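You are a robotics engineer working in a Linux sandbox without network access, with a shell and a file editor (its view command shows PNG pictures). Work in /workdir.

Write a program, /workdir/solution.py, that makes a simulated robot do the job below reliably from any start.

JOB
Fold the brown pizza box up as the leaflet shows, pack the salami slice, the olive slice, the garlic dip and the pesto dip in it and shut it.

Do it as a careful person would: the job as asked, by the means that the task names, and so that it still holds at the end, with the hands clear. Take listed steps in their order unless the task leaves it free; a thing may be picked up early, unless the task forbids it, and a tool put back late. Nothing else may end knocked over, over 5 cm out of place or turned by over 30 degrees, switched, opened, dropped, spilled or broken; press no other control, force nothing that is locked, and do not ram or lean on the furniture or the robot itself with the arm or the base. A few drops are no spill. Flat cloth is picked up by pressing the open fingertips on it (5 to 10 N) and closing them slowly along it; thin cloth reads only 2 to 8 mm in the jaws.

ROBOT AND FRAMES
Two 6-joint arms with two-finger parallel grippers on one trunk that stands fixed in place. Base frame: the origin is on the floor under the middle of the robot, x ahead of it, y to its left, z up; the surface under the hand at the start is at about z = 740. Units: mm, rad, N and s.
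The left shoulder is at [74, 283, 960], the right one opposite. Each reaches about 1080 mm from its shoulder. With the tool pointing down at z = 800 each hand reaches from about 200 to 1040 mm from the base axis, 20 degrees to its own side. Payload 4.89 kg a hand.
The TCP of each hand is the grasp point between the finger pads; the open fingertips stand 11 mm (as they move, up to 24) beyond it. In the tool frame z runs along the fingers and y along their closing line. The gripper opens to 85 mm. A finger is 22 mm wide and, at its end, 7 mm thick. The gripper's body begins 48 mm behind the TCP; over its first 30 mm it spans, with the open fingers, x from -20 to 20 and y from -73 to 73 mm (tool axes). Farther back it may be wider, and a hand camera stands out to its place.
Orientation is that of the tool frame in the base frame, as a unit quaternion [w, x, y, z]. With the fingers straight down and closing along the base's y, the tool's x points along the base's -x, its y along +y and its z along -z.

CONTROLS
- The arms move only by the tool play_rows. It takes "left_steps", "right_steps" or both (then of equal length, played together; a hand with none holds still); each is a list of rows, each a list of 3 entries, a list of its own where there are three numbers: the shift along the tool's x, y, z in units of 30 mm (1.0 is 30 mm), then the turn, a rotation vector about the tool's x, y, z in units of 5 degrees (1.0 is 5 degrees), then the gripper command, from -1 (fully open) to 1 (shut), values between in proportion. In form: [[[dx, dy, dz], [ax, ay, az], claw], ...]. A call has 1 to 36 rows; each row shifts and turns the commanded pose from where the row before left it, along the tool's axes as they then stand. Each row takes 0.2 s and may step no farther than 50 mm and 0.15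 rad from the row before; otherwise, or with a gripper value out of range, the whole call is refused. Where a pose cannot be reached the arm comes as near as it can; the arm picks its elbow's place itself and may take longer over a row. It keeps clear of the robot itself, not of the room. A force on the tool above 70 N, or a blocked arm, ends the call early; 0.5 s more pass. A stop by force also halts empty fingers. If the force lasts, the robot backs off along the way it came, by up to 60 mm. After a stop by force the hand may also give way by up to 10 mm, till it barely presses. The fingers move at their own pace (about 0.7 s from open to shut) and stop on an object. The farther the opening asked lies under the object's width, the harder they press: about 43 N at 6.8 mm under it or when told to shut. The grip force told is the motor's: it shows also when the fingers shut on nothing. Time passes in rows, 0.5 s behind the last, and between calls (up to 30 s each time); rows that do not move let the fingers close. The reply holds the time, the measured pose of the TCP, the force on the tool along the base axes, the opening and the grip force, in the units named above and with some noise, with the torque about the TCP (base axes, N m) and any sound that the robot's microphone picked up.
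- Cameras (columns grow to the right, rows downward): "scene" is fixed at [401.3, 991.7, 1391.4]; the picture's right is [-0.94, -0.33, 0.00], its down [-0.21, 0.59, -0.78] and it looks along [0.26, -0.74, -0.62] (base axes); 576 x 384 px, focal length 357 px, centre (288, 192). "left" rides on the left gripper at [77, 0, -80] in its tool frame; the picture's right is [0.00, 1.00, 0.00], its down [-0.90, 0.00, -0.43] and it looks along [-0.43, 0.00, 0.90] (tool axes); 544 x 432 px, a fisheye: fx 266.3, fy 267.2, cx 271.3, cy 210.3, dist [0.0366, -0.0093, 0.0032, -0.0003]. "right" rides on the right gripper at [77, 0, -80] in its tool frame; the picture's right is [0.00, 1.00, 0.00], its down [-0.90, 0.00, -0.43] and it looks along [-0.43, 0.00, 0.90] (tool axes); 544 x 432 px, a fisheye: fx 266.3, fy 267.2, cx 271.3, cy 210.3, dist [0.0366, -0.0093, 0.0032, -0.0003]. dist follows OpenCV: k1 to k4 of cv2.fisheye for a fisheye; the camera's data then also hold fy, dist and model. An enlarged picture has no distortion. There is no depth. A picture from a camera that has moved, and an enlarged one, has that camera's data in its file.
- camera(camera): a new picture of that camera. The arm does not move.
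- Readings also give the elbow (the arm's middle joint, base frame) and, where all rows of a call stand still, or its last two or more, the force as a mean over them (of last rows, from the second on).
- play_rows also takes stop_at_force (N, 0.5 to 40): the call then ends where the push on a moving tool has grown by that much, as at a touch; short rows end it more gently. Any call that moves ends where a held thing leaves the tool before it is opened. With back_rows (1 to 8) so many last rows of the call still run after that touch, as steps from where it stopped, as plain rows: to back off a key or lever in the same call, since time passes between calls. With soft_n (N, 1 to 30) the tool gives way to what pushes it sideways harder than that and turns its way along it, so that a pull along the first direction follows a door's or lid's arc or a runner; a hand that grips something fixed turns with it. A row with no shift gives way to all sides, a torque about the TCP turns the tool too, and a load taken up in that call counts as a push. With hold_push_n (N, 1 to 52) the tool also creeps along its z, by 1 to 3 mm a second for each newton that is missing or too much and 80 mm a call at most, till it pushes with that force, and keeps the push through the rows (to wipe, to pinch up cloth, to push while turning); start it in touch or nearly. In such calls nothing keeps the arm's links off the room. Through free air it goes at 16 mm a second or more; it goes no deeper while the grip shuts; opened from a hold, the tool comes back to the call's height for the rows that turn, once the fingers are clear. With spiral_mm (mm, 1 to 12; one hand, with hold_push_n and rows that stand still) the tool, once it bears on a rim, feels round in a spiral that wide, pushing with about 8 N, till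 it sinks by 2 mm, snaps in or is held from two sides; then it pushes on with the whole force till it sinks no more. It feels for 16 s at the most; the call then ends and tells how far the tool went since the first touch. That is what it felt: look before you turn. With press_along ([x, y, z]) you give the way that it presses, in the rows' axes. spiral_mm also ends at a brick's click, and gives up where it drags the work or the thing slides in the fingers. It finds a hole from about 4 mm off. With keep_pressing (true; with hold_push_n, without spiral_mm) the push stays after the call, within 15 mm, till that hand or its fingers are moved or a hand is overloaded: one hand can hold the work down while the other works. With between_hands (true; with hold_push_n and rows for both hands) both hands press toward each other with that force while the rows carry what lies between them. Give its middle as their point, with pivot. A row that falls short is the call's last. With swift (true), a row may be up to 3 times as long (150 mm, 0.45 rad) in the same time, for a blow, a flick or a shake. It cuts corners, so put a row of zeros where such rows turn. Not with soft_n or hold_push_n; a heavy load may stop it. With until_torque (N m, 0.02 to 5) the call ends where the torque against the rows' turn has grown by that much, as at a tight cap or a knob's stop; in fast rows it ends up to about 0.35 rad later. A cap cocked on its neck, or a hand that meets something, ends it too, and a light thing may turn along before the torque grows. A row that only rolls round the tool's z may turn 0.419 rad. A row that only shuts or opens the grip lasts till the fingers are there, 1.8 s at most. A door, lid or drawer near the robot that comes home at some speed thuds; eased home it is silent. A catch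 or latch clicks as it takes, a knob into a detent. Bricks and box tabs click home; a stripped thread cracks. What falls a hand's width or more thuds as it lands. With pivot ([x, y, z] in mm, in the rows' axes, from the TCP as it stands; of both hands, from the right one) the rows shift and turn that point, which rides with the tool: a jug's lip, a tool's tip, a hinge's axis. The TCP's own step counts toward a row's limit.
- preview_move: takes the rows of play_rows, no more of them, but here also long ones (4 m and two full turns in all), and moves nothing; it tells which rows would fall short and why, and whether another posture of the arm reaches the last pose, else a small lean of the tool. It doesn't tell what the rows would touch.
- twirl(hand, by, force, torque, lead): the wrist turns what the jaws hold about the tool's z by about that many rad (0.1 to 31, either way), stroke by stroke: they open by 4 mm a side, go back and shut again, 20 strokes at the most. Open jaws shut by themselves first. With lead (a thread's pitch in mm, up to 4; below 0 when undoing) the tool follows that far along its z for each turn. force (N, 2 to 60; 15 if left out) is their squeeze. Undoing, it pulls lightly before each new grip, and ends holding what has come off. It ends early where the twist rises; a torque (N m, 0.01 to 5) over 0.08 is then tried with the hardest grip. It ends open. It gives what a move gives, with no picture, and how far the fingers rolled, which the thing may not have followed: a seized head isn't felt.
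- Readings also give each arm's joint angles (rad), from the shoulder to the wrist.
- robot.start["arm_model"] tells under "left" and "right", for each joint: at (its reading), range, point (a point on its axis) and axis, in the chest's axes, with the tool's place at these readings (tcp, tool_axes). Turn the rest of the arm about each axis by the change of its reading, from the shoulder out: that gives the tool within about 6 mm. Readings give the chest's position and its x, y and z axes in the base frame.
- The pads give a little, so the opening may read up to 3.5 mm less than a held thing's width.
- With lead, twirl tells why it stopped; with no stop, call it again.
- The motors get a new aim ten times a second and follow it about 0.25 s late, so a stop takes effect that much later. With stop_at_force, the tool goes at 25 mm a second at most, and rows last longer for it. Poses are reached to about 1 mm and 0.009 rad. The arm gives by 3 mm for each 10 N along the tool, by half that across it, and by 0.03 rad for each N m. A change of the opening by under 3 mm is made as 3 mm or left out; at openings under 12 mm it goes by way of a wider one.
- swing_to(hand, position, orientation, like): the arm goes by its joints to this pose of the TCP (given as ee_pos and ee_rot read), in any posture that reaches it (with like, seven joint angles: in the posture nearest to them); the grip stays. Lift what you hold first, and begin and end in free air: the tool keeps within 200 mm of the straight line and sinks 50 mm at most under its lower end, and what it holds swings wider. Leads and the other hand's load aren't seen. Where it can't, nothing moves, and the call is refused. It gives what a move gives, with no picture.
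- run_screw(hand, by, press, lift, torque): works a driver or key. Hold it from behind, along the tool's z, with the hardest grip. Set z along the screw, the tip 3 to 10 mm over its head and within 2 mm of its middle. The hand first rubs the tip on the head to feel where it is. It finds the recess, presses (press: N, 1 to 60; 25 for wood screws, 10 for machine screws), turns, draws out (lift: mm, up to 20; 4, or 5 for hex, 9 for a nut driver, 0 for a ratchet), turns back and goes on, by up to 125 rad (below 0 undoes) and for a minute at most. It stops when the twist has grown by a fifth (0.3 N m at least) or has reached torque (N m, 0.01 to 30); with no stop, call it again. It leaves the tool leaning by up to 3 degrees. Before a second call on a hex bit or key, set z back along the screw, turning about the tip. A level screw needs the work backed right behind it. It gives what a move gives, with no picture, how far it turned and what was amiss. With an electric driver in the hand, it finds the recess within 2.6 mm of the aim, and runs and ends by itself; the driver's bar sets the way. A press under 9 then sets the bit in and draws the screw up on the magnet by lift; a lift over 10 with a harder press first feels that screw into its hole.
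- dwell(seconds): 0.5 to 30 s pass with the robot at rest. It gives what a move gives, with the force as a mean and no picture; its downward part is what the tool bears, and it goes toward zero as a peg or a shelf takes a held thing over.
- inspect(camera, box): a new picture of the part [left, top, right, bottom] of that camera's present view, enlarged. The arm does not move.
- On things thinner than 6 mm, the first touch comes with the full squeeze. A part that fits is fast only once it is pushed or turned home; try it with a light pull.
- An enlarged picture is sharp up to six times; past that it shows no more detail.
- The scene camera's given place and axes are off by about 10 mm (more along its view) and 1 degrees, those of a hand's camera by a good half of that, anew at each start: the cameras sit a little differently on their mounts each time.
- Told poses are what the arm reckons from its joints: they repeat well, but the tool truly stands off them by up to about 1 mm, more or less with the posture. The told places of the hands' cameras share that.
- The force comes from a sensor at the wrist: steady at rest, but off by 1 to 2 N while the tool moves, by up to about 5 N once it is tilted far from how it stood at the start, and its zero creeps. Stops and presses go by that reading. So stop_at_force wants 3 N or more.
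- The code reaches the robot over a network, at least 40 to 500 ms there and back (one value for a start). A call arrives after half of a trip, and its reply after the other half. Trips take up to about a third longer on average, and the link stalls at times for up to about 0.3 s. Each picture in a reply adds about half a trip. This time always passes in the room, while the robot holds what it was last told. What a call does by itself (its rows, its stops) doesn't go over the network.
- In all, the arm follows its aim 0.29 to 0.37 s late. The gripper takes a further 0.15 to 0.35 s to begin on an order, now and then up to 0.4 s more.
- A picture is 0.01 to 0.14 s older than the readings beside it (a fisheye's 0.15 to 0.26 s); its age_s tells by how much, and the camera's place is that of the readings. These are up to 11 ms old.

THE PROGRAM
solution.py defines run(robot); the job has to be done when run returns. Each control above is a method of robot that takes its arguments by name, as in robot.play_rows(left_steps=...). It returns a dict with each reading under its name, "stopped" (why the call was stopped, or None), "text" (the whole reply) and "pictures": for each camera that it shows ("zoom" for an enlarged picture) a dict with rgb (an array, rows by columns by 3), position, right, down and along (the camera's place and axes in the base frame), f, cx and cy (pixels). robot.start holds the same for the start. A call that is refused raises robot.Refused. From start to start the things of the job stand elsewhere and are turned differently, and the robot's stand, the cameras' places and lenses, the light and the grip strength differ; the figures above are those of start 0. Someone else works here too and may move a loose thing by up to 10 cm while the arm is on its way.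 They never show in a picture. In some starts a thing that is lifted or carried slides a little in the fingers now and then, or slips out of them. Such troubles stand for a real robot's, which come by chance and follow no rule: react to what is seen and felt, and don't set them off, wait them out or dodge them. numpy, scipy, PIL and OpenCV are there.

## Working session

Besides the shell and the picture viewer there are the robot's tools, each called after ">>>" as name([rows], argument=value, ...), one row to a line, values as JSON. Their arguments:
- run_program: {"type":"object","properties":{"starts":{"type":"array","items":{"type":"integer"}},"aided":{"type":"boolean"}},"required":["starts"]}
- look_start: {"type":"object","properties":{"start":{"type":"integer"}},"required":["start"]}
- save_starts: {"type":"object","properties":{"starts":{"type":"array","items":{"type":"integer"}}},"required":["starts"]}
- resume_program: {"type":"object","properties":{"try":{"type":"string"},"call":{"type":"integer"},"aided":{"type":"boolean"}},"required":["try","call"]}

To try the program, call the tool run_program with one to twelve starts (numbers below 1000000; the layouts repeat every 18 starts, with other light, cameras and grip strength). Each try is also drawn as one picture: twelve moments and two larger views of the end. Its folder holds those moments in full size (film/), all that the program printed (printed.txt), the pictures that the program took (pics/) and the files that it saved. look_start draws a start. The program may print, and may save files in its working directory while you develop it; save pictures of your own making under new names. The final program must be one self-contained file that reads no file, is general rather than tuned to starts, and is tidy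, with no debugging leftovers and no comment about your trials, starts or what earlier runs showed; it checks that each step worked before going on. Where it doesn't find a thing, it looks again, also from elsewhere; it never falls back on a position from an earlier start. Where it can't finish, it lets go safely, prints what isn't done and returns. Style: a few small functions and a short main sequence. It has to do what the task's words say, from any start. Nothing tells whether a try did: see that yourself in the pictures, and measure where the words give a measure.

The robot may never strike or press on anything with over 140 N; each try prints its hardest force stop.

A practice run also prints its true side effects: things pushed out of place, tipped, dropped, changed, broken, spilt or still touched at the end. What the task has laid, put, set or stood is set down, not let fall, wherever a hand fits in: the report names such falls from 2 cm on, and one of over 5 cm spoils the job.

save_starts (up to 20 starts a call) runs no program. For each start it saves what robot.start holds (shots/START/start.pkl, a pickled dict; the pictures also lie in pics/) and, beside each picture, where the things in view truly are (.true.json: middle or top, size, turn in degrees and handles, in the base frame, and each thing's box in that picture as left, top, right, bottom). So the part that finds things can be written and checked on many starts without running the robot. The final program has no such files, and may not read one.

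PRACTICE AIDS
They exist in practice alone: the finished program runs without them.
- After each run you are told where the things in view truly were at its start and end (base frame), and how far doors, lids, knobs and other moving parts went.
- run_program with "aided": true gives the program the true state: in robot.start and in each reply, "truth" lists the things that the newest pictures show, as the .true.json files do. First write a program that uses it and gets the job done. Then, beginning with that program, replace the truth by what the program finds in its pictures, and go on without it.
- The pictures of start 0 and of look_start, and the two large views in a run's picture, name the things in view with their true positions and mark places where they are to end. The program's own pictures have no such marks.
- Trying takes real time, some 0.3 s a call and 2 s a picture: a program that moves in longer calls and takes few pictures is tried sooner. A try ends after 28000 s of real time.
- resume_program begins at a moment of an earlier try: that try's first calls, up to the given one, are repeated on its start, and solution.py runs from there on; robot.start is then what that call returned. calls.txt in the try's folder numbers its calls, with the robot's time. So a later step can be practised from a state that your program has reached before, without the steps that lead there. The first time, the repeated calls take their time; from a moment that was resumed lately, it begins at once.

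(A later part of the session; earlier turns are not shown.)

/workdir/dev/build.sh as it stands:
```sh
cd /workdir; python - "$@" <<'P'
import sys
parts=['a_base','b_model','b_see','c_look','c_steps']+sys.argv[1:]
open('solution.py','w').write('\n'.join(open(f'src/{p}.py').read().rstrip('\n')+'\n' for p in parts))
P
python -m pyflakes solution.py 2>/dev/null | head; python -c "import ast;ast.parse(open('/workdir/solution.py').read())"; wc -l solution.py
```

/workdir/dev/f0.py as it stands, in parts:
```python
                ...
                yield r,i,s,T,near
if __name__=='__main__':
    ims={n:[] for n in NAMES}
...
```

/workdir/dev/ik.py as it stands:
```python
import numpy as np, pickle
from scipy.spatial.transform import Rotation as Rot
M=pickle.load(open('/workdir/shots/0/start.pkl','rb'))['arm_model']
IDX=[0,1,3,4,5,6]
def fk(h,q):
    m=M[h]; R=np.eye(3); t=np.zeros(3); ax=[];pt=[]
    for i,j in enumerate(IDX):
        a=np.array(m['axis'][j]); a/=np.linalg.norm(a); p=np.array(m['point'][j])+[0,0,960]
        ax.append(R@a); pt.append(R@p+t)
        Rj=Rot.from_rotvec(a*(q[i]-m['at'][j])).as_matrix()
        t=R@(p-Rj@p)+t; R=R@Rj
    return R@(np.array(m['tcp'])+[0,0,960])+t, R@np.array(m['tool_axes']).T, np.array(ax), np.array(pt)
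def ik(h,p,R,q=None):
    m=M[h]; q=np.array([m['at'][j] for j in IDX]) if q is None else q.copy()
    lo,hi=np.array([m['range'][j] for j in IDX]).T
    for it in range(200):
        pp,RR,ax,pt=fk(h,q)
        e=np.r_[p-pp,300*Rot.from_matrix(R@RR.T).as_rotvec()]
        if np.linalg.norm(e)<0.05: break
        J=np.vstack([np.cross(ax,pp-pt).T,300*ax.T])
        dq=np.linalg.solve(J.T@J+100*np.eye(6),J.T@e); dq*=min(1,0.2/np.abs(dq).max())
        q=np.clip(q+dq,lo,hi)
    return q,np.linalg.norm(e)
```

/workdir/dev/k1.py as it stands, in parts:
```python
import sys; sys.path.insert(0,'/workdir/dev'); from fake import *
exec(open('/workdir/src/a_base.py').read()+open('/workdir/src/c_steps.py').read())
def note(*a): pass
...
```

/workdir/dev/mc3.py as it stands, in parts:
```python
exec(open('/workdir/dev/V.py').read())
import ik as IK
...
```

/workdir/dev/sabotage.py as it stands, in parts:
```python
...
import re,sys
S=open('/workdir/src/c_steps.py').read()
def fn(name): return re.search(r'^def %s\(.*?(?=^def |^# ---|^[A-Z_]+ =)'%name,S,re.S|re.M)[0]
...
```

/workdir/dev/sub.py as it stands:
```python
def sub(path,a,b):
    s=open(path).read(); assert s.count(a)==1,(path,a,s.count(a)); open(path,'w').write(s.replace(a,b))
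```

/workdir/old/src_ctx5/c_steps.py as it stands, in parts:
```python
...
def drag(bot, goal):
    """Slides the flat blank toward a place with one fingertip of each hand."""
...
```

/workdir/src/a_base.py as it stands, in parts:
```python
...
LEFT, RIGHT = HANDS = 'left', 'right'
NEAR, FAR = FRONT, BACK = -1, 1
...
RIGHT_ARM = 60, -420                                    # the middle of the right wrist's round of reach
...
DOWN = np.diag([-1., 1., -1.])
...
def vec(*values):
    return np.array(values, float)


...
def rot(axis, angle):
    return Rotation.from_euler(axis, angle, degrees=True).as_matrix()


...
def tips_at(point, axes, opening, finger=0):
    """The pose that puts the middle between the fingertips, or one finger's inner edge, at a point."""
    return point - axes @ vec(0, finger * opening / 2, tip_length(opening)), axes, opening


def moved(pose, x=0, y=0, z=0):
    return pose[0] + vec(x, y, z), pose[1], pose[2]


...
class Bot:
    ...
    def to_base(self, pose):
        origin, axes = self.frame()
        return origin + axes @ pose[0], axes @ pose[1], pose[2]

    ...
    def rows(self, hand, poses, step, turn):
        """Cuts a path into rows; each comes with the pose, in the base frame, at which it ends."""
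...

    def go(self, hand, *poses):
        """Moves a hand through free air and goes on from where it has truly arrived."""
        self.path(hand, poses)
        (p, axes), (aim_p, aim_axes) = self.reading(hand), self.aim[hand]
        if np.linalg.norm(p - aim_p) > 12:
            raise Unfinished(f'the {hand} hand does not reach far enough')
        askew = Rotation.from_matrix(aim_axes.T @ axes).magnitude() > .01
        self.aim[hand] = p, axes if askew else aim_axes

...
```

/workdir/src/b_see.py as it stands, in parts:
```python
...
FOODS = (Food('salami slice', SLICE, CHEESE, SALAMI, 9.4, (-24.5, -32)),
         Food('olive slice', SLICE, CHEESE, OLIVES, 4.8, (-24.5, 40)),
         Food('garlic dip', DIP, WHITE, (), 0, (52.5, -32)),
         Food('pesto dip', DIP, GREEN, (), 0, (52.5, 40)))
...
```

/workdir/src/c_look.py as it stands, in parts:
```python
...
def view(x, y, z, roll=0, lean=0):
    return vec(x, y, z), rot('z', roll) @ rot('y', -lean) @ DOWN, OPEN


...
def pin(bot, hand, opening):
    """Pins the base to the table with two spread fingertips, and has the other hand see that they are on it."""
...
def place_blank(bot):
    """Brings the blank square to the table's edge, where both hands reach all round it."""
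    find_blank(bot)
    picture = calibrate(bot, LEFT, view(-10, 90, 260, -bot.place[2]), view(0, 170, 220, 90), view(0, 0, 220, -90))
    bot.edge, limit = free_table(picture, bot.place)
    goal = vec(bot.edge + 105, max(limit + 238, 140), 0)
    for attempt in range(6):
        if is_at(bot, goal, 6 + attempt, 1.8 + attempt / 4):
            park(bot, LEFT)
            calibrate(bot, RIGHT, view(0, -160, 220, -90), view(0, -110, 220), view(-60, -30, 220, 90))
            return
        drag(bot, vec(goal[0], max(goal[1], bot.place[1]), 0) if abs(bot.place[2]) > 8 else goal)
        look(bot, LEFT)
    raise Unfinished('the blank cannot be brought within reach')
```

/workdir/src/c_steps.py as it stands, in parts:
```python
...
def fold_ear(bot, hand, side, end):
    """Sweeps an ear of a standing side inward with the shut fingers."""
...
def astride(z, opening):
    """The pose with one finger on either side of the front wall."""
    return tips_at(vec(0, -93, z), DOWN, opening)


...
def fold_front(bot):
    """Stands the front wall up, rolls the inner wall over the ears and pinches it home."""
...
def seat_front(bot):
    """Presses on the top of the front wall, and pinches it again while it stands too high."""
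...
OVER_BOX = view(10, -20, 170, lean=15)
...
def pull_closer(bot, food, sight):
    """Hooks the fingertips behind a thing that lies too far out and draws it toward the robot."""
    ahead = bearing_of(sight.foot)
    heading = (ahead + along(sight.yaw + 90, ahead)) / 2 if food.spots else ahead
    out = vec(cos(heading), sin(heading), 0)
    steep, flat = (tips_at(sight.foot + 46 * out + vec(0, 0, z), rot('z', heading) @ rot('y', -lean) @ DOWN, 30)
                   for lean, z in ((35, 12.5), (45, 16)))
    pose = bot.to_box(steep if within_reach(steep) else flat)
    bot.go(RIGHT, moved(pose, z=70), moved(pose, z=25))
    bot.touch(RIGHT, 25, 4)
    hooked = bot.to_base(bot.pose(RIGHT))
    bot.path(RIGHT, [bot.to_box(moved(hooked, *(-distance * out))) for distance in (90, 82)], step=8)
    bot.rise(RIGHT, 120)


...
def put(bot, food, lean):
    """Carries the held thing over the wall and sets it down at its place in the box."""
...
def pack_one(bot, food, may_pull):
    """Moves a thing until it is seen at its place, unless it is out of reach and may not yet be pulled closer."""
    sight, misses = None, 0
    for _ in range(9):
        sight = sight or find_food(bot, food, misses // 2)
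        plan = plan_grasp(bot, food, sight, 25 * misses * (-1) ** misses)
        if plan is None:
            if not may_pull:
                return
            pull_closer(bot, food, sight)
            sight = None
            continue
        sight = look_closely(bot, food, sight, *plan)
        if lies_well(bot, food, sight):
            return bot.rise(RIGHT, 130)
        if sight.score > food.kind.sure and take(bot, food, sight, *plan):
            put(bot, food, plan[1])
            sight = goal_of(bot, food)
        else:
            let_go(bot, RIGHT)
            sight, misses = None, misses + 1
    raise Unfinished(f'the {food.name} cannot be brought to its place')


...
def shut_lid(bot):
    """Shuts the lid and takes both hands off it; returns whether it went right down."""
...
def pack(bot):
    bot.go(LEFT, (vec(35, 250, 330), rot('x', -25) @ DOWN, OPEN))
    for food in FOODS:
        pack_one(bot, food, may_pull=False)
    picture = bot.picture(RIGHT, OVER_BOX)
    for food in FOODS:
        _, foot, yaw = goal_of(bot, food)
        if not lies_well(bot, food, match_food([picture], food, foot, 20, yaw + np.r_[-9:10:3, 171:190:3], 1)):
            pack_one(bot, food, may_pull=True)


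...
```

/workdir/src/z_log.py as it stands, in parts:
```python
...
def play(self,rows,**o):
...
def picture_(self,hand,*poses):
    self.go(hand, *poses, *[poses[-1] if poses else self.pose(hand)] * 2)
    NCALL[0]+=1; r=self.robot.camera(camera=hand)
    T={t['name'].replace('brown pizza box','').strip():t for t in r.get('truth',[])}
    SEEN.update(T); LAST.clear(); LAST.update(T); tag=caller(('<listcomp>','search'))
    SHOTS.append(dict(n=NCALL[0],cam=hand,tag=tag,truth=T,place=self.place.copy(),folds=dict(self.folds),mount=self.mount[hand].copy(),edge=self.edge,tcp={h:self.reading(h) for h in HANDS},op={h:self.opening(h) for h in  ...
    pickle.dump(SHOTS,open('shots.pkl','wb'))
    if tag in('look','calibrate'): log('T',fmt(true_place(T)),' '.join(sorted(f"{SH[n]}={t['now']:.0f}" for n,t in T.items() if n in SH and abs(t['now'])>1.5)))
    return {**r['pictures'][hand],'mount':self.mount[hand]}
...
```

```bash
cd /workdir && grep -E " pin " runs/066_start48/log.txt | cut -c1-200 | head -8; echo; awk '$1>=198' runs/066_start51/log.txt | grep -E "FOOD|pull_closer|take|put " | cut -c1-150 | head -75; echo; grep -E "pull_closer" runs/066_start44/log.txt | cut -c1-170
```

```text
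32 pin r (-10.5 -145.8 216.6) d (0.0 0.0 0.0) F (0.6 -0.1 -0.7) op 85.2 0.1 | (-0.6 -0.1 0.2) right hand out of reach, approached as far as the arm can: row 1 (row 1: joint 3 at its end (1 is at the s
33 pin r (-10.9 -146.1 146.5) d (-0.4 -0.3 -0.1) F (-0.1 0.6 0.2) op 30.3 0.1 | (-0.0 -0.8 -0.6) 
36 pin r (-11.4 -146.1 186.4) d (0.3 -0.3 -0.2) F (0.7 -0.5 -0.6) op 30.3 0.0 | (-0.7 0.2 -0.5) 
37 pin r (-11.6 -146.1 186.1) d (-0.2 0.0 -0.3) F (0.6 -0.0 0.0) op 30.3 0.0 | (-1.0 -0.4 -0.4) 
38 pin r (-13.4 -137.3 179.3) d (0.0 0.0 0.0) F (0.3 0.2 -0.6) op 30.3 0.0 | (-0.8 -0.7 0.3) right hand out of reach, approached as far as the arm can: row 3 (row 3: joint 3 at its end (1 is at the sh
39 pin r (-13.6 -137.6 108.9) d (-0.2 -0.3 -0.4) F (0.0 0.3 -0.1) op 30.3 0.1 | (-0.7 -0.5 0.1) 
42 pin r (-13.0 -137.2 149.9) d (0.3 0.1 0.6) F (-0.5 1.3 -0.2) op 30.3 0.1 | (-0.6 0.4 0.6) 
43 pin r (-13.1 -137.4 169.8) d (-0.1 -0.2 -0.2) F (-0.7 0.7 -0.7) op 30.3 0.0 | (-0.3 0.3 0.3) 

200 FOOD look_closely pesto dip 0.61 (830.1 -239.4 740.0) err (6.1 1.6 -10.0) yaw 0 tilt 0
200 FOOD look_closely pesto dip 0.84 (825.1 -241.4 750.0) err (1.1 -0.4 0.0) yaw 0 tilt 0
201 take r (-78.9 -374.5 75.5) d (0.3 0.1 0.1) F (-0.2 0.4 -0.3) op 54.0 0.2 | (-0.4 -0.1 -0.8) 
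202 take r (-78.5 -374.6 43.5) d (0.4 -0.1 0.0) F (-0.3 1.1 -0.8) op 54.0 0.1 | (-0.5 0.1 -0.8) 
203 take r (-79.4 -374.8 43.6) d (-0.2 -0.2 0.2) F (-0.2 0.7 -0.9) op 42.8 7.4 | (-0.5 0.1 -0.6) 
204 take r (-79.5 -374.7 95.4) d (-0.3 -0.0 -0.0) F (-0.3 0.6 -1.0) op 42.8 7.9 | (-0.4 0.3 -0.8) 
205 put r (50.4 39.8 94.3) d (0.4 -0.2 -1.1) F (-0.2 0.9 -0.9) op 42.8 7.4 | (-0.1 -0.4 -0.7) 
206 put r (50.7 40.3 36.4) d (0.0 0.0 0.0) F (-0.4 0.5 0.3) op 42.8 7.6 | (-0.5 -0.4 -0.5) TOUCH
207 put r (50.7 40.3 36.4) d (0.0 0.0 0.0) F (-0.4 0.6 -0.5) op 48.4 0.1 | (-0.4 -0.3 -0.9) 
208 put r (50.7 39.5 75.9) d (-0.0 -0.9 -0.5) F (-0.1 0.5 -0.7) op 48.4 0.1 | (-0.2 -0.7 -0.4) 
209 put r (50.9 39.5 110.1) d (0.2 0.0 0.1) F (-0.2 0.6 -0.8) op 48.4 0.2 | (0.1 -0.7 -0.9) 
213 FOOD look_closely pesto dip 0.88 (801.3 193.5 743.0) err (1.3 0.5 0.0) yaw 0 tilt 0
217 FOOD pack salami slice 0.03 (768.5 78.1 743.0) err (-256.5 267.1 -7.0) yaw 90 tilt 0
219 FOOD find_food salami slice 0.67 (1025.1 -191.4 750.0) err (0.1 -2.4 0.0) yaw -2 tilt 0
220 pull_closer r (156.4 -401.1 68.0) d (-0.8 -1.3 0.1) F (0.1 1.7 -1.1) op 30.0 0.0 | (-0.5 -0.1 -1.3) 
221 pull_closer r (156.3 -401.2 42.5) d (-0.1 -0.1 -0.5) F (-0.3 1.8 -1.4) op 30.0 0.1 | (-0.7 -0.4 -1.2) 
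222 pull_closer r (74.6 -396.0 42.9) d (0.1 1.0 -0.1) F (-0.4 2.2 -1.9) op 30.0 0.1 | (-0.6 -0.4 -1.3) 
223 pull_closer r (74.8 -396.1 82.0) d (0.3 0.9 -1.0) F (0.3 2.0 -1.5) op 30.0 0.1 | (-0.3 -0.5 -1.0) 
224 pull_closer r (75.0 -396.7 120.7) d (0.2 -0.6 0.7) F (0.4 1.8 -1.5) op 30.0 0.0 | (-0.7 0.2 -1.1) 
226 FOOD find_food salami slice 0.64 (947.1 -211.4 750.0) err (1.1 -0.4 0.0) yaw -3 tilt 0
227 pull_closer r (79.5 -393.6 66.1) d (-0.7 0.0 -0.9) F (0.0 1.5 -1.1) op 30.4 0.0 | (-0.7 0.1 -0.7) 
228 pull_closer r (79.3 -393.3 41.1) d (-0.2 0.3 0.0) F (-0.1 1.7 -1.3) op 30.4 0.2 | (-0.6 -0.4 -0.6) 
229 pull_closer r (-1.5 -383.7 41.7) d (0.4 0.1 0.6) F (-0.2 1.1 -1.4) op 30.4 0.1 | (-0.3 -0.1 -0.7) 
230 pull_closer r (-1.4 -383.6 82.0) d (0.6 0.1 0.9) F (-0.2 1.4 -1.7) op 30.4 0.0 | (-0.5 -0.4 -0.8) 
231 pull_closer r (-1.1 -384.1 119.3) d (0.2 -0.5 -0.7) F (0.0 1.7 -1.3) op 30.4 0.0 | (-1.0 0.2 -1.1) 
233 FOOD find_food salami slice 0.51 (867.1 -229.4 750.0) err (0.1 -1.4 0.0) yaw 1 tilt 0
237 FOOD look_closely salami slice 0.51 (869.1 -234.4 740.0) err (2.1 -6.4 -10.0) yaw -2 tilt 0
237 FOOD look_closely salami slice 0.76 (868.1 -228.4 750.0) err (1.1 -0.4 0.0) yaw 1 tilt 0
238 take r (-30.9 -373.3 67.2) d (0.5 0.4 0.3) F (-0.6 0.4 -1.2) op 60.1 0.1 | (-0.4 -0.6 -1.0) 
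239 take r (-30.7 -373.2 47.3) d (0.0 0.0 0.0) F (-1.1 1.1 -0.2) op 60.1 0.4 | (-0.7 -0.6 -0.9) TOUCH
245 FOOD find_food salami slice 0.54 (867.1 -229.4 750.0) err (0.1 -1.4 0.0) yaw 1 tilt 0
249 FOOD look_closely salami slice 0.53 (870.1 -235.4 740.0) err (3.1 -7.4 -10.0) yaw -2 tilt 0
249 FOOD look_closely salami slice 0.77 (868.1 -228.4 750.0) err (1.1 -0.4 0.0) yaw 1 tilt 0
250 take r (-30.8 -373.8 66.9) d (0.6 -0.2 -0.0) F (-1.1 0.8 -1.2) op 60.3 0.1 | (-0.4 -0.8 -0.2) 
251 take r (-31.1 -374.0 47.6) d (0.0 0.0 0.0) F (-0.1 0.8 -0.8) op 60.3 0.4 | (-0.8 -0.4 -0.3) TOUCH
257 FOOD find_food salami slice 0.15 (785.1 158.6 750.0) err (-81.9 386.6 0.0) yaw -39 tilt 0
259 FOOD find_food salami slice 0.60 (867.1 -227.4 750.0) err (0.1 0.6 0.0) yaw 1 tilt 0
263 FOOD look_closely salami slice 0.53 (870.1 -235.4 740.0) err (3.1 -7.4 -10.0) yaw -2 tilt 0
263 FOOD look_closely salami slice 0.75 (868.1 -228.4 750.0) err (1.1 -0.4 0.0) yaw 1 tilt 0
264 take r (-31.3 -373.8 67.6) d (0.0 -0.2 0.7) F (-1.2 0.6 -1.2) op 60.1 0.0 | (-0.3 -0.3 -0.2) 
265 take r (-31.3 -373.7 48.0) d (0.0 0.0 0.0) F (-0.5 0.5 -1.3) op 60.1 0.1 | (-0.6 -0.7 -0.8) TOUCH
271 FOOD find_food salami slice 0.14 (813.1 206.6 750.0) err (-53.9 434.6 0.0) yaw 145 tilt 0
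273 FOOD find_food salami slice 0.60 (869.1 -227.4 750.0) err (2.1 0.6 0.0) yaw 1 tilt 0
277 FOOD look_closely salami slice 0.51 (870.1 -235.4 740.0) err (3.1 -7.4 -10.0) yaw -2 tilt 0
277 FOOD look_closely salami slice 0.75 (868.1 -228.4 750.0) err (1.1 -0.4 0.0) yaw 1 tilt 0
278 take r (-32.1 -372.7 67.3) d (-0.7 0.9 0.4) F (-1.0 0.7 -0.8) op 60.8 0.2 | (-0.7 -0.4 -0.1) 
279 take r (-31.8 -372.7 48.2) d (0.0 0.0 0.0) F (-0.8 0.5 -1.1) op 60.8 0.1 | (-0.5 -0.2 -0.4) TOUCH
285 FOOD find_food salami slice 0.63 (869.1 -227.4 750.0) err (1.1 0.6 0.0) yaw 1 tilt 0
289 FOOD look_closely salami slice 0.51 (870.1 -235.4 740.0) err (2.1 -7.4 -10.0) yaw -2 tilt 0
289 FOOD look_closely salami slice 0.76 (868.1 -228.4 750.0) err (0.1 -0.4 0.0) yaw 1 tilt 0
290 take r (-31.8 -374.3 67.5) d (-0.5 -0.7 0.6) F (-0.9 0.8 -1.7) op 60.1 0.1 | (-0.5 -0.1 -0.7) 
291 take r (-31.5 -374.0 47.3) d (0.0 0.0 0.0) F (-0.8 0.6 -0.6) op 60.3 0.2 | (-0.8 -0.4 -0.8) TOUCH
297 FOOD find_food salami slice 0.63 (869.1 -227.4 750.0) err (1.1 0.6 0.0) yaw 1 tilt 0
301 FOOD look_closely salami slice 0.54 (870.1 -235.4 740.0) err (2.1 -7.4 -10.0) yaw 1 tilt 0
301 FOOD look_closely salami slice 0.73 (869.1 -228.4 750.0) err (1.1 -0.4 0.0) yaw 1 tilt 0
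302 take r (-30.6 -374.2 67.1) d (-0.2 -0.2 0.2) F (-0.8 0.7 -1.0) op 60.8 0.0 | (-0.7 -0.3 -0.7) 
303 take r (-30.4 -374.1 47.4) d (0.0 0.0 0.0) F (-1.2 0.7 -0.9) op 60.8 0.4 | (-0.4 -0.8 -0.9) TOUCH
309 FOOD find_food salami slice 0.55 (869.1 -229.4 750.0) err (1.1 -1.4 0.0) yaw 1 tilt 0
313 FOOD look_closely salami slice 0.52 (870.1 -234.4 740.0) err (2.1 -6.4 -10.0) yaw -2 tilt 0
313 FOOD look_closely salami slice 0.75 (869.1 -228.4 750.0) err (1.1 -0.4 0.0) yaw 1 tilt 0
314 take r (-30.1 -373.7 67.0) d (0.3 0.3 0.1) F (-0.6 0.6 -0.9) op 60.1 0.1 | (-0.5 -0.1 -0.9) 
315 take r (-31.3 -373.8 47.5) d (0.0 0.0 0.0) F (-0.9 0.7 -1.1) op 60.3 0.6 | (-0.2 -0.2 -0.9) TOUCH

220 pull_closer r (139.4 -324.0 67.3) d (0.5 -0.7 0.3) F (0.4 -2.2 2.7) op 30.1 0.0 | (-0.8 -0.6 2.1) 
221 pull_closer r (139.6 -324.0 42.7) d (0.2 0.0 0.4) F (0.7 -2.6 2.6) op 30.1 0.2 | (-0.7 -0.5 2.1) 
222 pull_closer r (58.5 -312.4 42.4) d (0.2 -0.5 0.1) F (0.4 -1.6 2.9) op 30.1 0.0 | (-0.9 -0.7 2.0) 
223 pull_closer r (58.1 -311.9 82.9) d (-0.2 0.1 0.6) F (1.0 -2.3 1.6) op 30.1 0.0 | (-0.7 -0.3 2.2) 
224 pull_closer r (58.4 -312.1 119.3) d (0.3 -0.2 -0.7) F (0.6 -2.3 2.2) op 30.1 0.1 | (-0.8 -0.6 2.3) 
248 pull_closer r (242.2 -391.1 67.5) d (-0.6 0.3 -0.4) F (-2.9 -2.7 4.2) op 30.1 0.3 | (-1.0 -0.3 1.8) 
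249 pull_closer r (241.8 -391.5 66.5) d (0.0 0.0 0.0) F (0.5 -3.4 2.2) op 30.1 0.1 | (-1.0 -0.8 1.7) TOUCH
250 pull_closer r (160.9 -385.3 65.9) d (0.9 0.6 -0.6) F (-0.1 -2.8 2.8) op 30.1 0.0 | (-0.9 -0.5 1.9) 
251 pull_closer r (161.3 -385.7 105.8) d (1.3 0.2 -0.7) F (0.9 -2.2 1.9) op 30.1 0.1 | (-0.4 -0.9 1.4) 
252 pull_closer r (161.5 -385.9 121.2) d (0.3 -0.2 1.2) F (0.5 -2.1 2.4) op 30.1 0.0 | (-0.6 -0.8 1.7) 
255 pull_closer r (242.7 -388.9 68.5) d (-0.0 2.4 0.6) F (-0.8 -1.8 3.8) op 29.5 0.1 | (-1.0 -0.7 1.8) 
256 pull_closer r (242.4 -389.1 49.7) d (0.0 0.0 0.0) F (0.2 -2.6 2.3) op 29.5 0.0 | (-0.6 -0.8 2.2) TOUCH
257 pull_closer r (160.5 -383.6 49.8) d (-0.1 -0.0 0.1) F (0.8 -2.8 2.7) op 29.5 0.0 | (-0.7 -0.6 1.6) 
258 pull_closer r (160.9 -383.7 89.5) d (0.3 -0.1 -0.2) F (-0.1 -2.4 2.6) op 29.5 0.0 | (-0.6 -0.8 2.0) 
259 pull_closer r (160.7 -383.7 120.3) d (-0.2 -0.0 0.3) F (0.3 -3.1 2.9) op 29.5 0.1 | (-0.7 -0.7 1.9) 
```

```bash
cd /workdir && python - <<'E'
exec(open('dev/sub.py').read())
sub('src/c_steps.py','''    steep, flat = (tips_at(sight.foot + 46 * out + vec(0, 0, z), rot('z', heading) @ rot('y', -lean) @ DOWN, 30)
''','''    behind = sight.foot + (food.kind.width - 4) * out
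    steep, flat = (tips_at(behind + vec(0, 0, z), rot('z', heading) @ rot('y', -lean) @ DOWN, 30)
''')
sub('src/c_steps.py','''    """Moves a thing until it is seen at its place, unless it is out of reach and may not yet be pulled closer."""
''','''    """Moves a thing until it is seen at its place; if it is out of reach and may not be pulled, returns its x."""
''')
sub('src/c_steps.py','''            if not may_pull:
                return
''','''            if not may_pull:
                return sight.foot[0]
''')
sub('src/c_steps.py','''            return bot.rise(RIGHT, 130)
        if sight''','''            bot.rise(RIGHT, 130)
            return 0
        if sight''')
sub('src/c_steps.py','''    for food in FOODS:
        pack_one(bot, food, may_pull=False)
    picture = bot.picture(RIGHT, OVER_BOX)
    for food in FOODS:
''','''    left_at = {food: pack_one(bot, food, may_pull=False) for food in FOODS}
    picture = bot.picture(RIGHT, OVER_BOX)
    for food in sorted(FOODS, key=left_at.get):         # the nearer first, or one would be pulled against the other
''')
E
cat > dev/mc4.py <<'E'
exec(open('/workdir/dev/V.py').read())
import ik as IK
from collections import defaultdict
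Q={}
def margin(h,pose):
    """how far the pose could go farther out (mm), by the elbow's bend"""
    m=IK.M[h]; p,R,_=pose
    def ok(s):
        c=vec(60,-420*(1 if h=='right' else -1),0); d=p-255*R[:,2]-c; d[2]=0; d/=np.linalg.norm(d)
        best=9e9
        for roll in (0,-1.5,1.5):
            q=np.array([m['at'][j] for j in IK.IDX]); q[5]+=roll
            q,e=IK.ik(h,p+d*(s-60),R,q); q,e=IK.ik(h,p+d*s,R,q); best=min(best,e)
            if e<1: return True
        return False
    lo,hi=-128,128
    while hi-lo>4:
        mid=(lo+hi)/2
        if ok(mid): lo=mid
        else: hi=mid
    return lo
class Rec(Bot):
    def __init__(s,place): s.place=vec(*place); s.folds={}; s.cur={}; s.P=[]; s.last=defaultdict(lambda:0); s.edge=650
    def pose(s,h): return s.cur.get(h,view(0,0,100))
    def path(s,h,poses,*a,**k):
        for p in poses: s.P.append((h,s.to_base(p))); s.cur[h]=p
    def go(s,h,*p): s.path(h,p)
    def touch(s,h,d,f): s.path(h,[moved(s.pose(h),z=-d*.8)]); return True
    def dwell(s,t): pass
    def lag(s,h): return vec(0,0,0)
    def opening(s,h): return 10
    def reading(s,h): return s.to_base(s.pose(h))[:2]
    def rise(s,h,z): p=s.pose(h); s.path(h,[moved(p,z=max(40,z-p[0][2]))])
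look=lambda *a:True
def R_(p,h): return np.linalg.norm((p[0]-255*p[1][:,2])-vec(60,-420 if h=='right' else 420,960))
def rep(name,b):
    for h in HANDS:
        P=[p for k,p in b.P if k==h]
        if P: P.sort(key=lambda p:-R_(p,h)); m=min((margin(h,p),i) for i,p in enumerate(P[:3])); print(f'  {name}/{h[0]} {m[0]:.0f}',end='')
    b.P=[]
if __name__=='__main__':
  for place in eval(sys.argv[1]):
    b=Rec(place); print(place,end=':')
    drag(b,b.place); rep('drag',b)
    for i,v in enumerate(RVIEWS if 'RVIEWS' in globals() else (view(0, -160, 220, -90), view(0, -110, 220), view(-60, -30, 220, 90))): b.go(RIGHT,v); rep(f'cal{i}',b)
    pin(b,RIGHT,30); rep('pin',b); b.rise(RIGHT,170); rep('rise',b); b.go(RIGHT,view(10,-140,200)); rep('look',b)
    for s in (NEAR,FAR): fold_ear(b,RIGHT,s,FRONT); rep(f'ear{s}',b)
    fold_front(b); rep('front',b); seat_front(b); rep('seat',b); b.go(RIGHT,astride(100,36),astride(28,3)); rep('slide',b)
    b.place=vec(place[0]-6,max(place[1]-82,135),20); pin(b,RIGHT,50); b.rise(RIGHT,170); rep('pin2',b); b.go(RIGHT,OVER_BOX); rep('over',b)
    for f in FOODS: put(b,f,28 if f.spots else 32); rep(f.name[:3],b)
    shut_lid(b); rep('shut',b); print()
E
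python dev/mc4.py "[(757,235,0),(757,286,0)]"
```

```text
(757, 235, 0):Traceback (most recent call last):
  File "/workdir/dev/mc4.py", line 44, in <module>
    drag(b,b.place); rep('drag',b)
    ~~~~^^^^^^^^^^^
  File "c_look", line 137, in drag
  File "a_base", line 113, in rows
AttributeError: 'Rec' object has no attribute 'aim'
```

```bash
cd /workdir && python - <<'E'
s=open('dev/mc4.py').read()
s=s.replace("    def dwell(s,t): pass\n","    def dwell(s,t): pass\n    def rows(s,h,poses,*a): s.path(h,poses)\n    def play(s,*a): pass\n")
open('dev/mc4.py','w').write(s)
E
time python dev/mc4.py "[(757,235,0),(757,286,0)]"
```

```text
(757, 235, 0):  drag/l 124  drag/r 124  cal0/r 32  cal1/r 4  cal2/r -4  pin/r 52  rise/r 48  look/r 20  ear-1/r 52  ear1/r 20  front/r 20  seat/r 32  slide/r 16  pin2/r 48  over/r 64  sal/r 124  oli/r 124  gar/r 96  pes/r 72  shut/l 124  shut/r 32
(757, 286, 0):  drag/l 124  drag/r 124  cal0/r 4  cal1/r -28  cal2/r -40  pin/r 24  rise/r 16  look/r -12  ear-1/r 20  ear1/r 0  front/r -12  seat/r 0  slide/r -16  pin2/r 20  over/r 32  sal/r 124  oli/r 96  gar/r 64  pes/r 36  shut/l 124  shut/r 4
real	0m34.233s
user	0m34.382s
sys	0m0.036s
```

```bash
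cd /workdir && grep -H "out of reach" runs/05[3-9]*/log.txt runs/06[0-5]*/log.txt runs/066_start{44,51,54}/log.txt | sed -E 's/ d \(.*\| \([^)]*\)//' | cut -c1-200 | head -20; grep "out of reach" runs/066_start48/log.txt | head -3 | cut -c1-260; grep -E "^(2[5-9]|3[01]) " runs/066_start48/log.txt | cut -c1-130
```

```text
28 calibrate r (-1.8 -161.4 219.6) d (0.0 0.0 0.0) F (0.4 0.3 -0.8) op 85.2 0.0 | (-0.6 0.0 0.1) right hand out of reach, approached as far as the arm can: row 1 (row 1: joint 3 at its end (1 is at the shoulder); short by 5.0 mm and 0.122 rad)
30 calibrate r (-10.5 -147.5 218.3) d (0.0 0.0 0.0) F (0.3 -0.6 0.0) op 85.2 0.1 | (-0.4 -0.2 0.2) right hand out of reach, approached as far as the arm can: row 4 (row 4: joint 3 at its end (1 is at the shoulder); short by 7.0 mm and 0.122 rad)
32 pin r (-10.5 -145.8 216.6) d (0.0 0.0 0.0) F (0.6 -0.1 -0.7) op 85.2 0.1 | (-0.6 -0.1 0.2) right hand out of reach, approached as far as the arm can: row 1 (row 1: joint 3 at its end (1 is at the shoulder); short by 4.0 mm and 0.07 rad)
25 park l (-79.6 230.4 199.4) d (0.4 0.4 -0.6) F (-0.7 -0.1 0.8) op 84.9 0.2 | (2.0 0.4 1.3) 
26 calibrate r (-1.8 -161.4 219.6) d (-1.8 -1.4 -0.4) F (-0.1 0.1 -0.6) op 85.2 0.0 | (-0.5 -0.1 0.4) 
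27 T (760.3 292.4 0.9) 
28 calibrate r (-1.8 -161.4 219.6) d (0.0 0.0 0.0) F (0.4 0.3 -0.8) op 85.2 0.0 | (-0.6 0.0 0.1) right hand out of reach, approach
29 T (760.3 292.4 0.9) 
30 calibrate r (-10.5 -147.5 218.3) d (0.0 0.0 0.0) F (0.3 -0.6 0.0) op 85.2 0.1 | (-0.4 -0.2 0.2) right hand out of reach, approa
31 T (760.3 292.4 0.9) 
31 CAL 681 True err (-1.6 0.2 0.5) [  1.62  -0.83 -13.32   0.07   0.09  -0.02]
31 CAL 681 True err (-1.6 0.2 0.6) [  1.75  -1.09 -13.48   0.03   0.09  -0.04]
```

```bash
cd /workdir && python - <<'E'
exec(open('dev/sub.py').read())
sub('src/a_base.py','''    def go(self, hand, *poses):
''','''    def go(self, hand, *poses, slack=12):
''')
sub('src/a_base.py','''        (p, axes), (aim_p, aim_axes) = self.reading(hand), self.aim[hand]
        if np.linalg.norm(p - aim_p) > 12:
''','''        (p, axes), (aim_p, aim_axes, _) = self.reading(hand), self.to_base(poses[-1])
        if np.linalg.norm(p - aim_p) > slack:
''')
sub('src/a_base.py','''self.pose(hand)] * 2)
        return {**self''','''self.pose(hand)] * 2, slack=np.inf)
        return {**self''')
sub('src/z_log.py','''self.pose(hand)] * 2)
''','''self.pose(hand)] * 2, slack=np.inf)
''')
sub('src/c_look.py','''    goal = vec(bot.edge + 105, max(limit + 238, 140), 0)
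''','''    goal = vec(bot.edge + 105, max(limit + 238, 140), 0)
    goal -= vec(1, .2, 0) * np.clip(np.linalg.norm(goal[:2] - RIGHT_ARM) - 950, 0, 34)     # the right arm must reach it
''')
sub('src/c_look.py','view(0, -160, 220, -90), view(0, -110, 220), view(-60, -30, 220, 90)','view(0, -160, 220, -90), view(-25, -115, 220), view(-80, -55, 220, 90)')
E
sed -i 's/(view(0, -160, 220, -90), view(0, -110, 220), view(-60, -30, 220, 90))/(view(0, -160, 220, -90), view(-25, -115, 220), view(-80, -55, 220, 90))/' dev/mc4.py
python dev/mc4.py "[(756,240,0),(727,285,0)]"; bash dev/build.sh z_log z_exp; awk 'length>120' solution.py | head -3 | cut -c1-80
```

```text
(756, 240, 0):  drag/l 124  drag/r 124  cal0/r 32  cal1/r 24  cal2/r 24  pin/r 52  rise/r 44  look/r 16  ear-1/r 52  ear1/r 20  front/r 20  seat/r 28  slide/r 12  pin2/r 48  over/r 64  sal/r 124  oli/r 124  gar/r 96  pes/r 68  shut/l 124  shut/r 32
(727, 285, 0):  drag/l 124  drag/r 124  cal0/r 28  cal1/r 16  cal2/r 12  pin/r 48  rise/r 40  look/r 12  ear-1/r 40  ear1/r 24  front/r 12  seat/r 20  slide/r 8  pin2/r 48  over/r 52  sal/r 124  oli/r 116  gar/r 88  pes/r 56  shut/l 124  shut/r 28
1199 solution.py
SH={'left side':'LS','right side':'RS','left front ear':'LFE','right front ear':
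        e=' '.join(l for l in L['text'].split('\n') if not l.startswith(('time',
        log(caller(('path','go','touch','stay','rise','under_edge','picture','pi
```

>>> run_program(starts=[48,51,44], aided=true)

```text
start 48: the program ran to its end; ended at 812 s after 301 calls; force stops 0; side effects: none; picture: runs/067_start48/film.png
truly, at the start (base frame, mm): brown pizza box middle [814.0, 304.0, 741.0], turned 33.0 degrees; salami slice middle [791.0, -80.0, 760.0], turned -78.0 degrees; brown pizza box inside top [813.0, 306.0, 743.0], turned 33.0 degrees; olive slice middle [871.0, -64.0, 760.0], turned -78.0 degrees; garlic dip middle [946.0, -13.0, 763.0], turned -78.0 degrees; pesto dip middle [999.0, -74.0, 763.0], turned -78.0 degrees; bristle head middle [678.0, -325.0, 759.0], turned -90.0 degrees; soap valve middle [748.0, -255.0, 752.0], turned -90.0 degrees; pump spring middle [778.0, -325.0, 753.0], turned -90.0 degrees; brown pizza box left back ear middle [651.0, 343.0, 741.0], turned to 0.0 degrees (shut 90.0, open 0.0); brown pizza box left lid wing middle [593.0, 449.0, 741.0], turned to 0.0 degrees (shut 90.0, open 0.0); pump piston middle [848.0, -280.0, 754.0], turned -90.0 degrees; brush stand middle [758.0, -440.0, 751.0], turned -90.0 degrees; brown pizza box left side middle [716.0, 241.0, 741.0], turned to 0.0 degrees (shut 90.0, open 0.0); brown pizza box back wall middle [748.0, 407.0, 741.0], turned to -0.0 degrees (shut 90.0, open 0.0); brown pizza box lid middle [685.0, 504.0, 741.0], turned to -0.0 degrees (shut 90.0, open 0.0)
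truly, at the end (base frame, mm): brown pizza box middle [733.0, 207.0, 741.0], turned 20.0 degrees; salami slice middle [722.0, 169.0, 753.0], turned -160.0 degrees; brown pizza box inside top [733.0, 209.0, 743.0], turned 20.0 degrees; olive slice middle [699.0, 237.0, 753.0], turned -160.0 degrees; garlic dip middle [796.0, 195.0, 756.0], turned -83.0 degrees; pesto dip middle [770.0, 263.0, 756.0], turned -79.0 degrees; brown pizza box wall top middle [765.0, 119.0, 792.0], turned to 87.7 degrees (shut 90.0, open 0.0); brown pizza box lid flap middle [762.0, 127.0, 773.0], turned to 87.7 degrees (shut 90.0, open 0.0); brown pizza box front wall middle [766.0, 116.0, 767.0], turned to 89.4 degrees (shut 90.0, open 0.0); brown pizza box inner wall middle [764.0, 123.0, 767.0], turned to 91.5 degrees (shut 90.0, open 0.0); brown pizza box lid middle [731.0, 214.0, 793.0], turned to 91.8 degrees (shut 90.0, open 0.0); brown pizza box right lid wing middle [813.0, 240.0, 773.0], turned to 92.7 degrees (shut 90.0, open 0.0); brown pizza box right side middle [819.0, 238.0, 767.0], turned to 90.0 degrees (shut 90.0, open 0.0); brown pizza box left lid wing middle [651.0, 181.0, 773.0], turned to 92.6 degrees (shut 90.0, open 0.0); brown pizza box left side middle [648.0, 176.0, 767.0], turned to 90.8 degrees (shut 90.0, open 0.0); serving board middle [889.0, -60.0, 745.0], turned -78.0 degrees
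truly, parts that move: brown pizza box left back ear turns from 90 (shut) to 0 (open) degrees: 0 at the start, -7.1 to 145.1 on the way, 89.5 at the end; brown pizza box left lid wing turns from 90 (shut) to 0 (open) degrees: 0 at the start, 0 to 155.4 on the way, 92.6 at the end; brown pizza box left side turns from 90 (shut) to 0 (open) degrees: 0 at the start, 0 to 138 on the way, 90.8 at the end; brown pizza box back wall turns from 90 (shut) to 0 (open) degrees: -0 at the start, -0.1 to 90.5 on the way, 87.4 at the end; brown pizza box lid turns from 90 (shut) to 0 (open) degrees: -0 at the start, -0.6 to 91.8 on the way, 91.8 at the end; brown pizza box right back ear turns from 90 (shut) to 0 (open) degrees: 0 at the start, -8.3 to 143.3 on the way, 89.4 at the end; brown pizza box right side turns from 90 (shut) to 0 (open) degrees: 0 at the start, 0 to 138.6 on the way, 90 at the end; brown pizza box right lid wing turns from 90 (shut) to 0 (open) degrees: 0 at the start, -0.2 to 155.6 on the way, 92.7 at the end

start 51: the program ran to its end; ended at 796 s after 311 calls; force stops 0; side effects: none; picture: runs/067_start51/film.png
truly, at the start (base frame, mm): brown pizza box middle [813.0, 68.0, 741.0], turned 19.0 degrees; salami slice middle [1025.0, -189.0, 760.0], turned 114.0 degrees; brown pizza box inside top [812.0, 70.0, 743.0], turned 19.0 degrees; olive slice middle [950.0, -223.0, 760.0], turned 114.0 degrees; garlic dip middle [889.0, -289.0, 763.0], turned 114.0 degrees; pesto dip middle [824.0, -241.0, 763.0], turned 114.0 degrees; brown pizza box left back ear middle [663.0, 144.0, 741.0], turned to 0.0 degrees (shut 90.0, open 0.0); brown pizza box left side middle [702.0, 30.0, 741.0], turned to 0.0 degrees (shut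 90.0, open 0.0); brown pizza box left lid wing middle [633.0, 261.0, 741.0], turned to 0.0 degrees (shut 90.0, open 0.0); soap valve middle [748.0, -405.0, 752.0], turned -90.0 degrees; bristle head middle [678.0, -475.0, 759.0], turned -90.0 degrees; pump spring middle [778.0, -475.0, 753.0], turned -90.0 degrees; brown pizza box back wall middle [773.0, 183.0, 741.0], turned to -0.0 degrees (shut 90.0, open 0.0); pump piston middle [848.0, -430.0, 754.0], turned -90.0 degrees; brown pizza box left front ear middle [742.0, -86.0, 741.0], turned to -0.0 degrees (shut 90.0, open 0.0); brown pizza box lid middle [735.0, 293.0, 741.0], turned to 0.0 degrees (shut 90.0, open 0.0)
truly, at the end (base frame, mm): brown pizza box middle [759.0, 146.0, 741.0], turned 19.0 degrees; salami slice middle [752.0, 96.0, 753.0], turned -159.0 degrees; brown pizza box inside top [759.0, 147.0, 743.0], turned 19.0 degrees; olive slice middle [727.0, 164.0, 753.0], turned -159.0 degrees; garlic dip middle [821.0, 131.0, 756.0], turned 124.0 degrees; pesto dip middle [794.0, 199.0, 756.0], turned 121.0 degrees; brown pizza box wall top middle [789.0, 57.0, 792.0], turned to 88.1 degrees (shut 90.0, open 0.0); brown pizza box lid flap middle [786.0, 65.0, 772.0], turned to 87.4 degrees (shut 90.0, open 0.0); brown pizza box front wall middle [790.0, 54.0, 767.0], turned to 89.4 degrees (shut 90.0, open 0.0); brown pizza box inner wall middle [788.0, 61.0, 767.0], turned to 91.1 degrees (shut 90.0, open 0.0); brown pizza box lid middle [757.0, 153.0, 792.0], turned to 92.2 degrees (shut 90.0, open 0.0); brown pizza box right lid wing middle [841.0, 177.0, 772.0], turned to 90.4 degrees (shut 90.0, open 0.0); brown pizza box right side middle [846.0, 175.0, 767.0], turned to 90.2 degrees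 (shut 90.0, open 0.0); brown pizza box left lid wing middle [677.0, 122.0, 772.0], turned to 92.8 degrees (shut 90.0, open 0.0); brown pizza box left side middle [673.0, 117.0, 767.0], turned to 90.1 degrees (shut 90.0, open 0.0); leaflet middle [1078.0, 127.0, 885.0], turned -90.0 degrees
truly, parts that move: brown pizza box left back ear turns from 90 (shut) to 0 (open) degrees: 0 at the start, -7.4 to 143.5 on the way, 89.5 at the end; brown pizza box left side turns from 90 (shut) to 0 (open) degrees: 0 at the start, 0 to 138.2 on the way, 90.1 at the end; brown pizza box left lid wing turns from 90 (shut) to 0 (open) degrees: 0 at the start, 0 to 156.1 on the way, 92.8 at the end; brown pizza box back wall turns from 90 (shut) to 0 (open) degrees: -0 at the start, -0 to 90.5 on the way, 87.4 at the end; brown pizza box left front ear turns from 90 (shut) to 0 (open) degrees: -0 at the start, -7.5 to 142.6 on the way, 89.6 at the end; brown pizza box lid turns from 90 (shut) to 0 (open) degrees: 0 at the start, -0.4 to 92.2 on the way, 92.2 at the end; brown pizza box right back ear turns from 90 (shut) to 0 (open) degrees: 0 at the start, -5.4 to 144.3 on the way, 89.5 at the end; brown pizza box right side turns from 90 (shut) to 0 (open) degrees: 0 at the start, 0 to 137.2 on the way, 90.2 at the end

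start 44: the program ran to its end; ended at 780 s after 297 calls; force stops 0; side effects: none; picture: runs/067_start44/film.png
truly, at the start (base frame, mm): brown pizza box middle [774.0, 219.0, 741.0], turned 11.0 degrees; salami slice middle [838.0, -121.0, 760.0], turned -89.0 degrees; brown pizza box inside top [774.0, 221.0, 743.0], turned 11.0 degrees; olive slice middle [920.0, -119.0, 760.0], turned -89.0 degrees; garlic dip middle [1002.0, -83.0, 763.0], turned -89.0 degrees; pesto dip middle [1044.0, -152.0, 763.0], turned -89.0 degrees; bristle head middle [628.0, -375.0, 759.0], turned -90.0 degrees; soap valve middle [698.0, -305.0, 752.0], turned -90.0 degrees; brown pizza box left back ear middle [637.0, 316.0, 741.0], turned to 0.0 degrees (shut 90.0, open 0.0); pump spring middle [728.0, -375.0, 753.0], turned -90.0 degrees; brown pizza box left lid wing middle [624.0, 436.0, 741.0], turned to 0.0 degrees (shut 90.0, open 0.0); brown pizza box back wall middle [751.0, 339.0, 741.0], turned to -0.0 degrees (shut 90.0, open 0.0); pump piston middle [798.0, -330.0, 754.0], turned -90.0 degrees; brown pizza box lid middle [730.0, 453.0, 741.0], turned to 0.0 degrees (shut 90.0, open 0.0); brown pizza box left side middle [660.0, 197.0, 741.0], turned to 0.0 degrees (shut 90.0, open 0.0); brush stand middle [708.0, -490.0, 751.0], turned -90.0 degrees
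truly, at the end (base frame, mm): brown pizza box middle [715.0, 142.0, 741.0], turned 20.0 degrees; salami slice middle [702.0, 101.0, 753.0], turned -160.0 degrees; brown pizza box inside top [714.0, 143.0, 743.0], turned 20.0 degrees; olive slice middle [678.0, 173.0, 753.0], turned -160.0 degrees; garlic dip middle [773.0, 128.0, 756.0], turned -89.0 degrees; pesto dip middle [751.0, 199.0, 756.0], turned -82.0 degrees; brown pizza box wall top middle [747.0, 54.0, 792.0], turned to 86.8 degrees (shut 90.0, open 0.0); brown pizza box lid flap middle [744.0, 62.0, 771.0], turned to 87.1 degrees (shut 90.0, open 0.0); brown pizza box front wall middle [748.0, 51.0, 767.0], turned to 89.4 degrees (shut 90.0, open 0.0); brown pizza box inner wall middle [745.0, 57.0, 767.0], turned to 92.4 degrees (shut 90.0, open 0.0); brown pizza box lid middle [713.0, 148.0, 791.0], turned to 92.6 degrees (shut 90.0, open 0.0); brown pizza box right lid wing middle [794.0, 174.0, 772.0], turned to 95.6 degrees (shut 90.0, open 0.0); brown pizza box right side middle [801.0, 173.0, 767.0], turned to 89.6 degrees (shut 90.0, open 0.0); brown pizza box left lid wing middle [633.0, 116.0, 772.0], turned to 93.2 degrees (shut 90.0, open 0.0); brown pizza box left side middle [629.0, 111.0, 767.0], turned to 89.9 degrees (shut 90.0, open 0.0); serving board middle [938.0, -119.0, 745.0], turned -89.0 degrees
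truly, parts that move: brown pizza box left back ear turns from 90 (shut) to 0 (open) degrees: 0 at the start, -8.8 to 144.2 on the way, 89.4 at the end; brown pizza box left lid wing turns from 90 (shut) to 0 (open) degrees: 0 at the start, -0.5 to 156.1 on the way, 93.2 at the end; brown pizza box back wall turns from 90 (shut) to 0 (open) degrees: -0 at the start, -0.1 to 90.5 on the way, 87.5 at the end; brown pizza box lid turns from 90 (shut) to 0 (open) degrees: 0 at the start, -0.8 to 92.6 on the way, 92.6 at the end; brown pizza box left side turns from 90 (shut) to 0 (open) degrees: 0 at the start, 0 to 138.8 on the way, 89.9 at the end; brown pizza box right back ear turns from 90 (shut) to 0 (open) degrees: 0 at the start, -4.7 to 142.6 on the way, 89.4 at the end; brown pizza box right side turns from 90 (shut) to 0 (open) degrees: 0 at the start, 0 to 136.9 on the way, 89.6 at the end; brown pizza box right lid wing turns from 90 (shut) to 0 (open) degrees: 0 at the start, 0 to 160.6 on the way, 95.6 at the end
```

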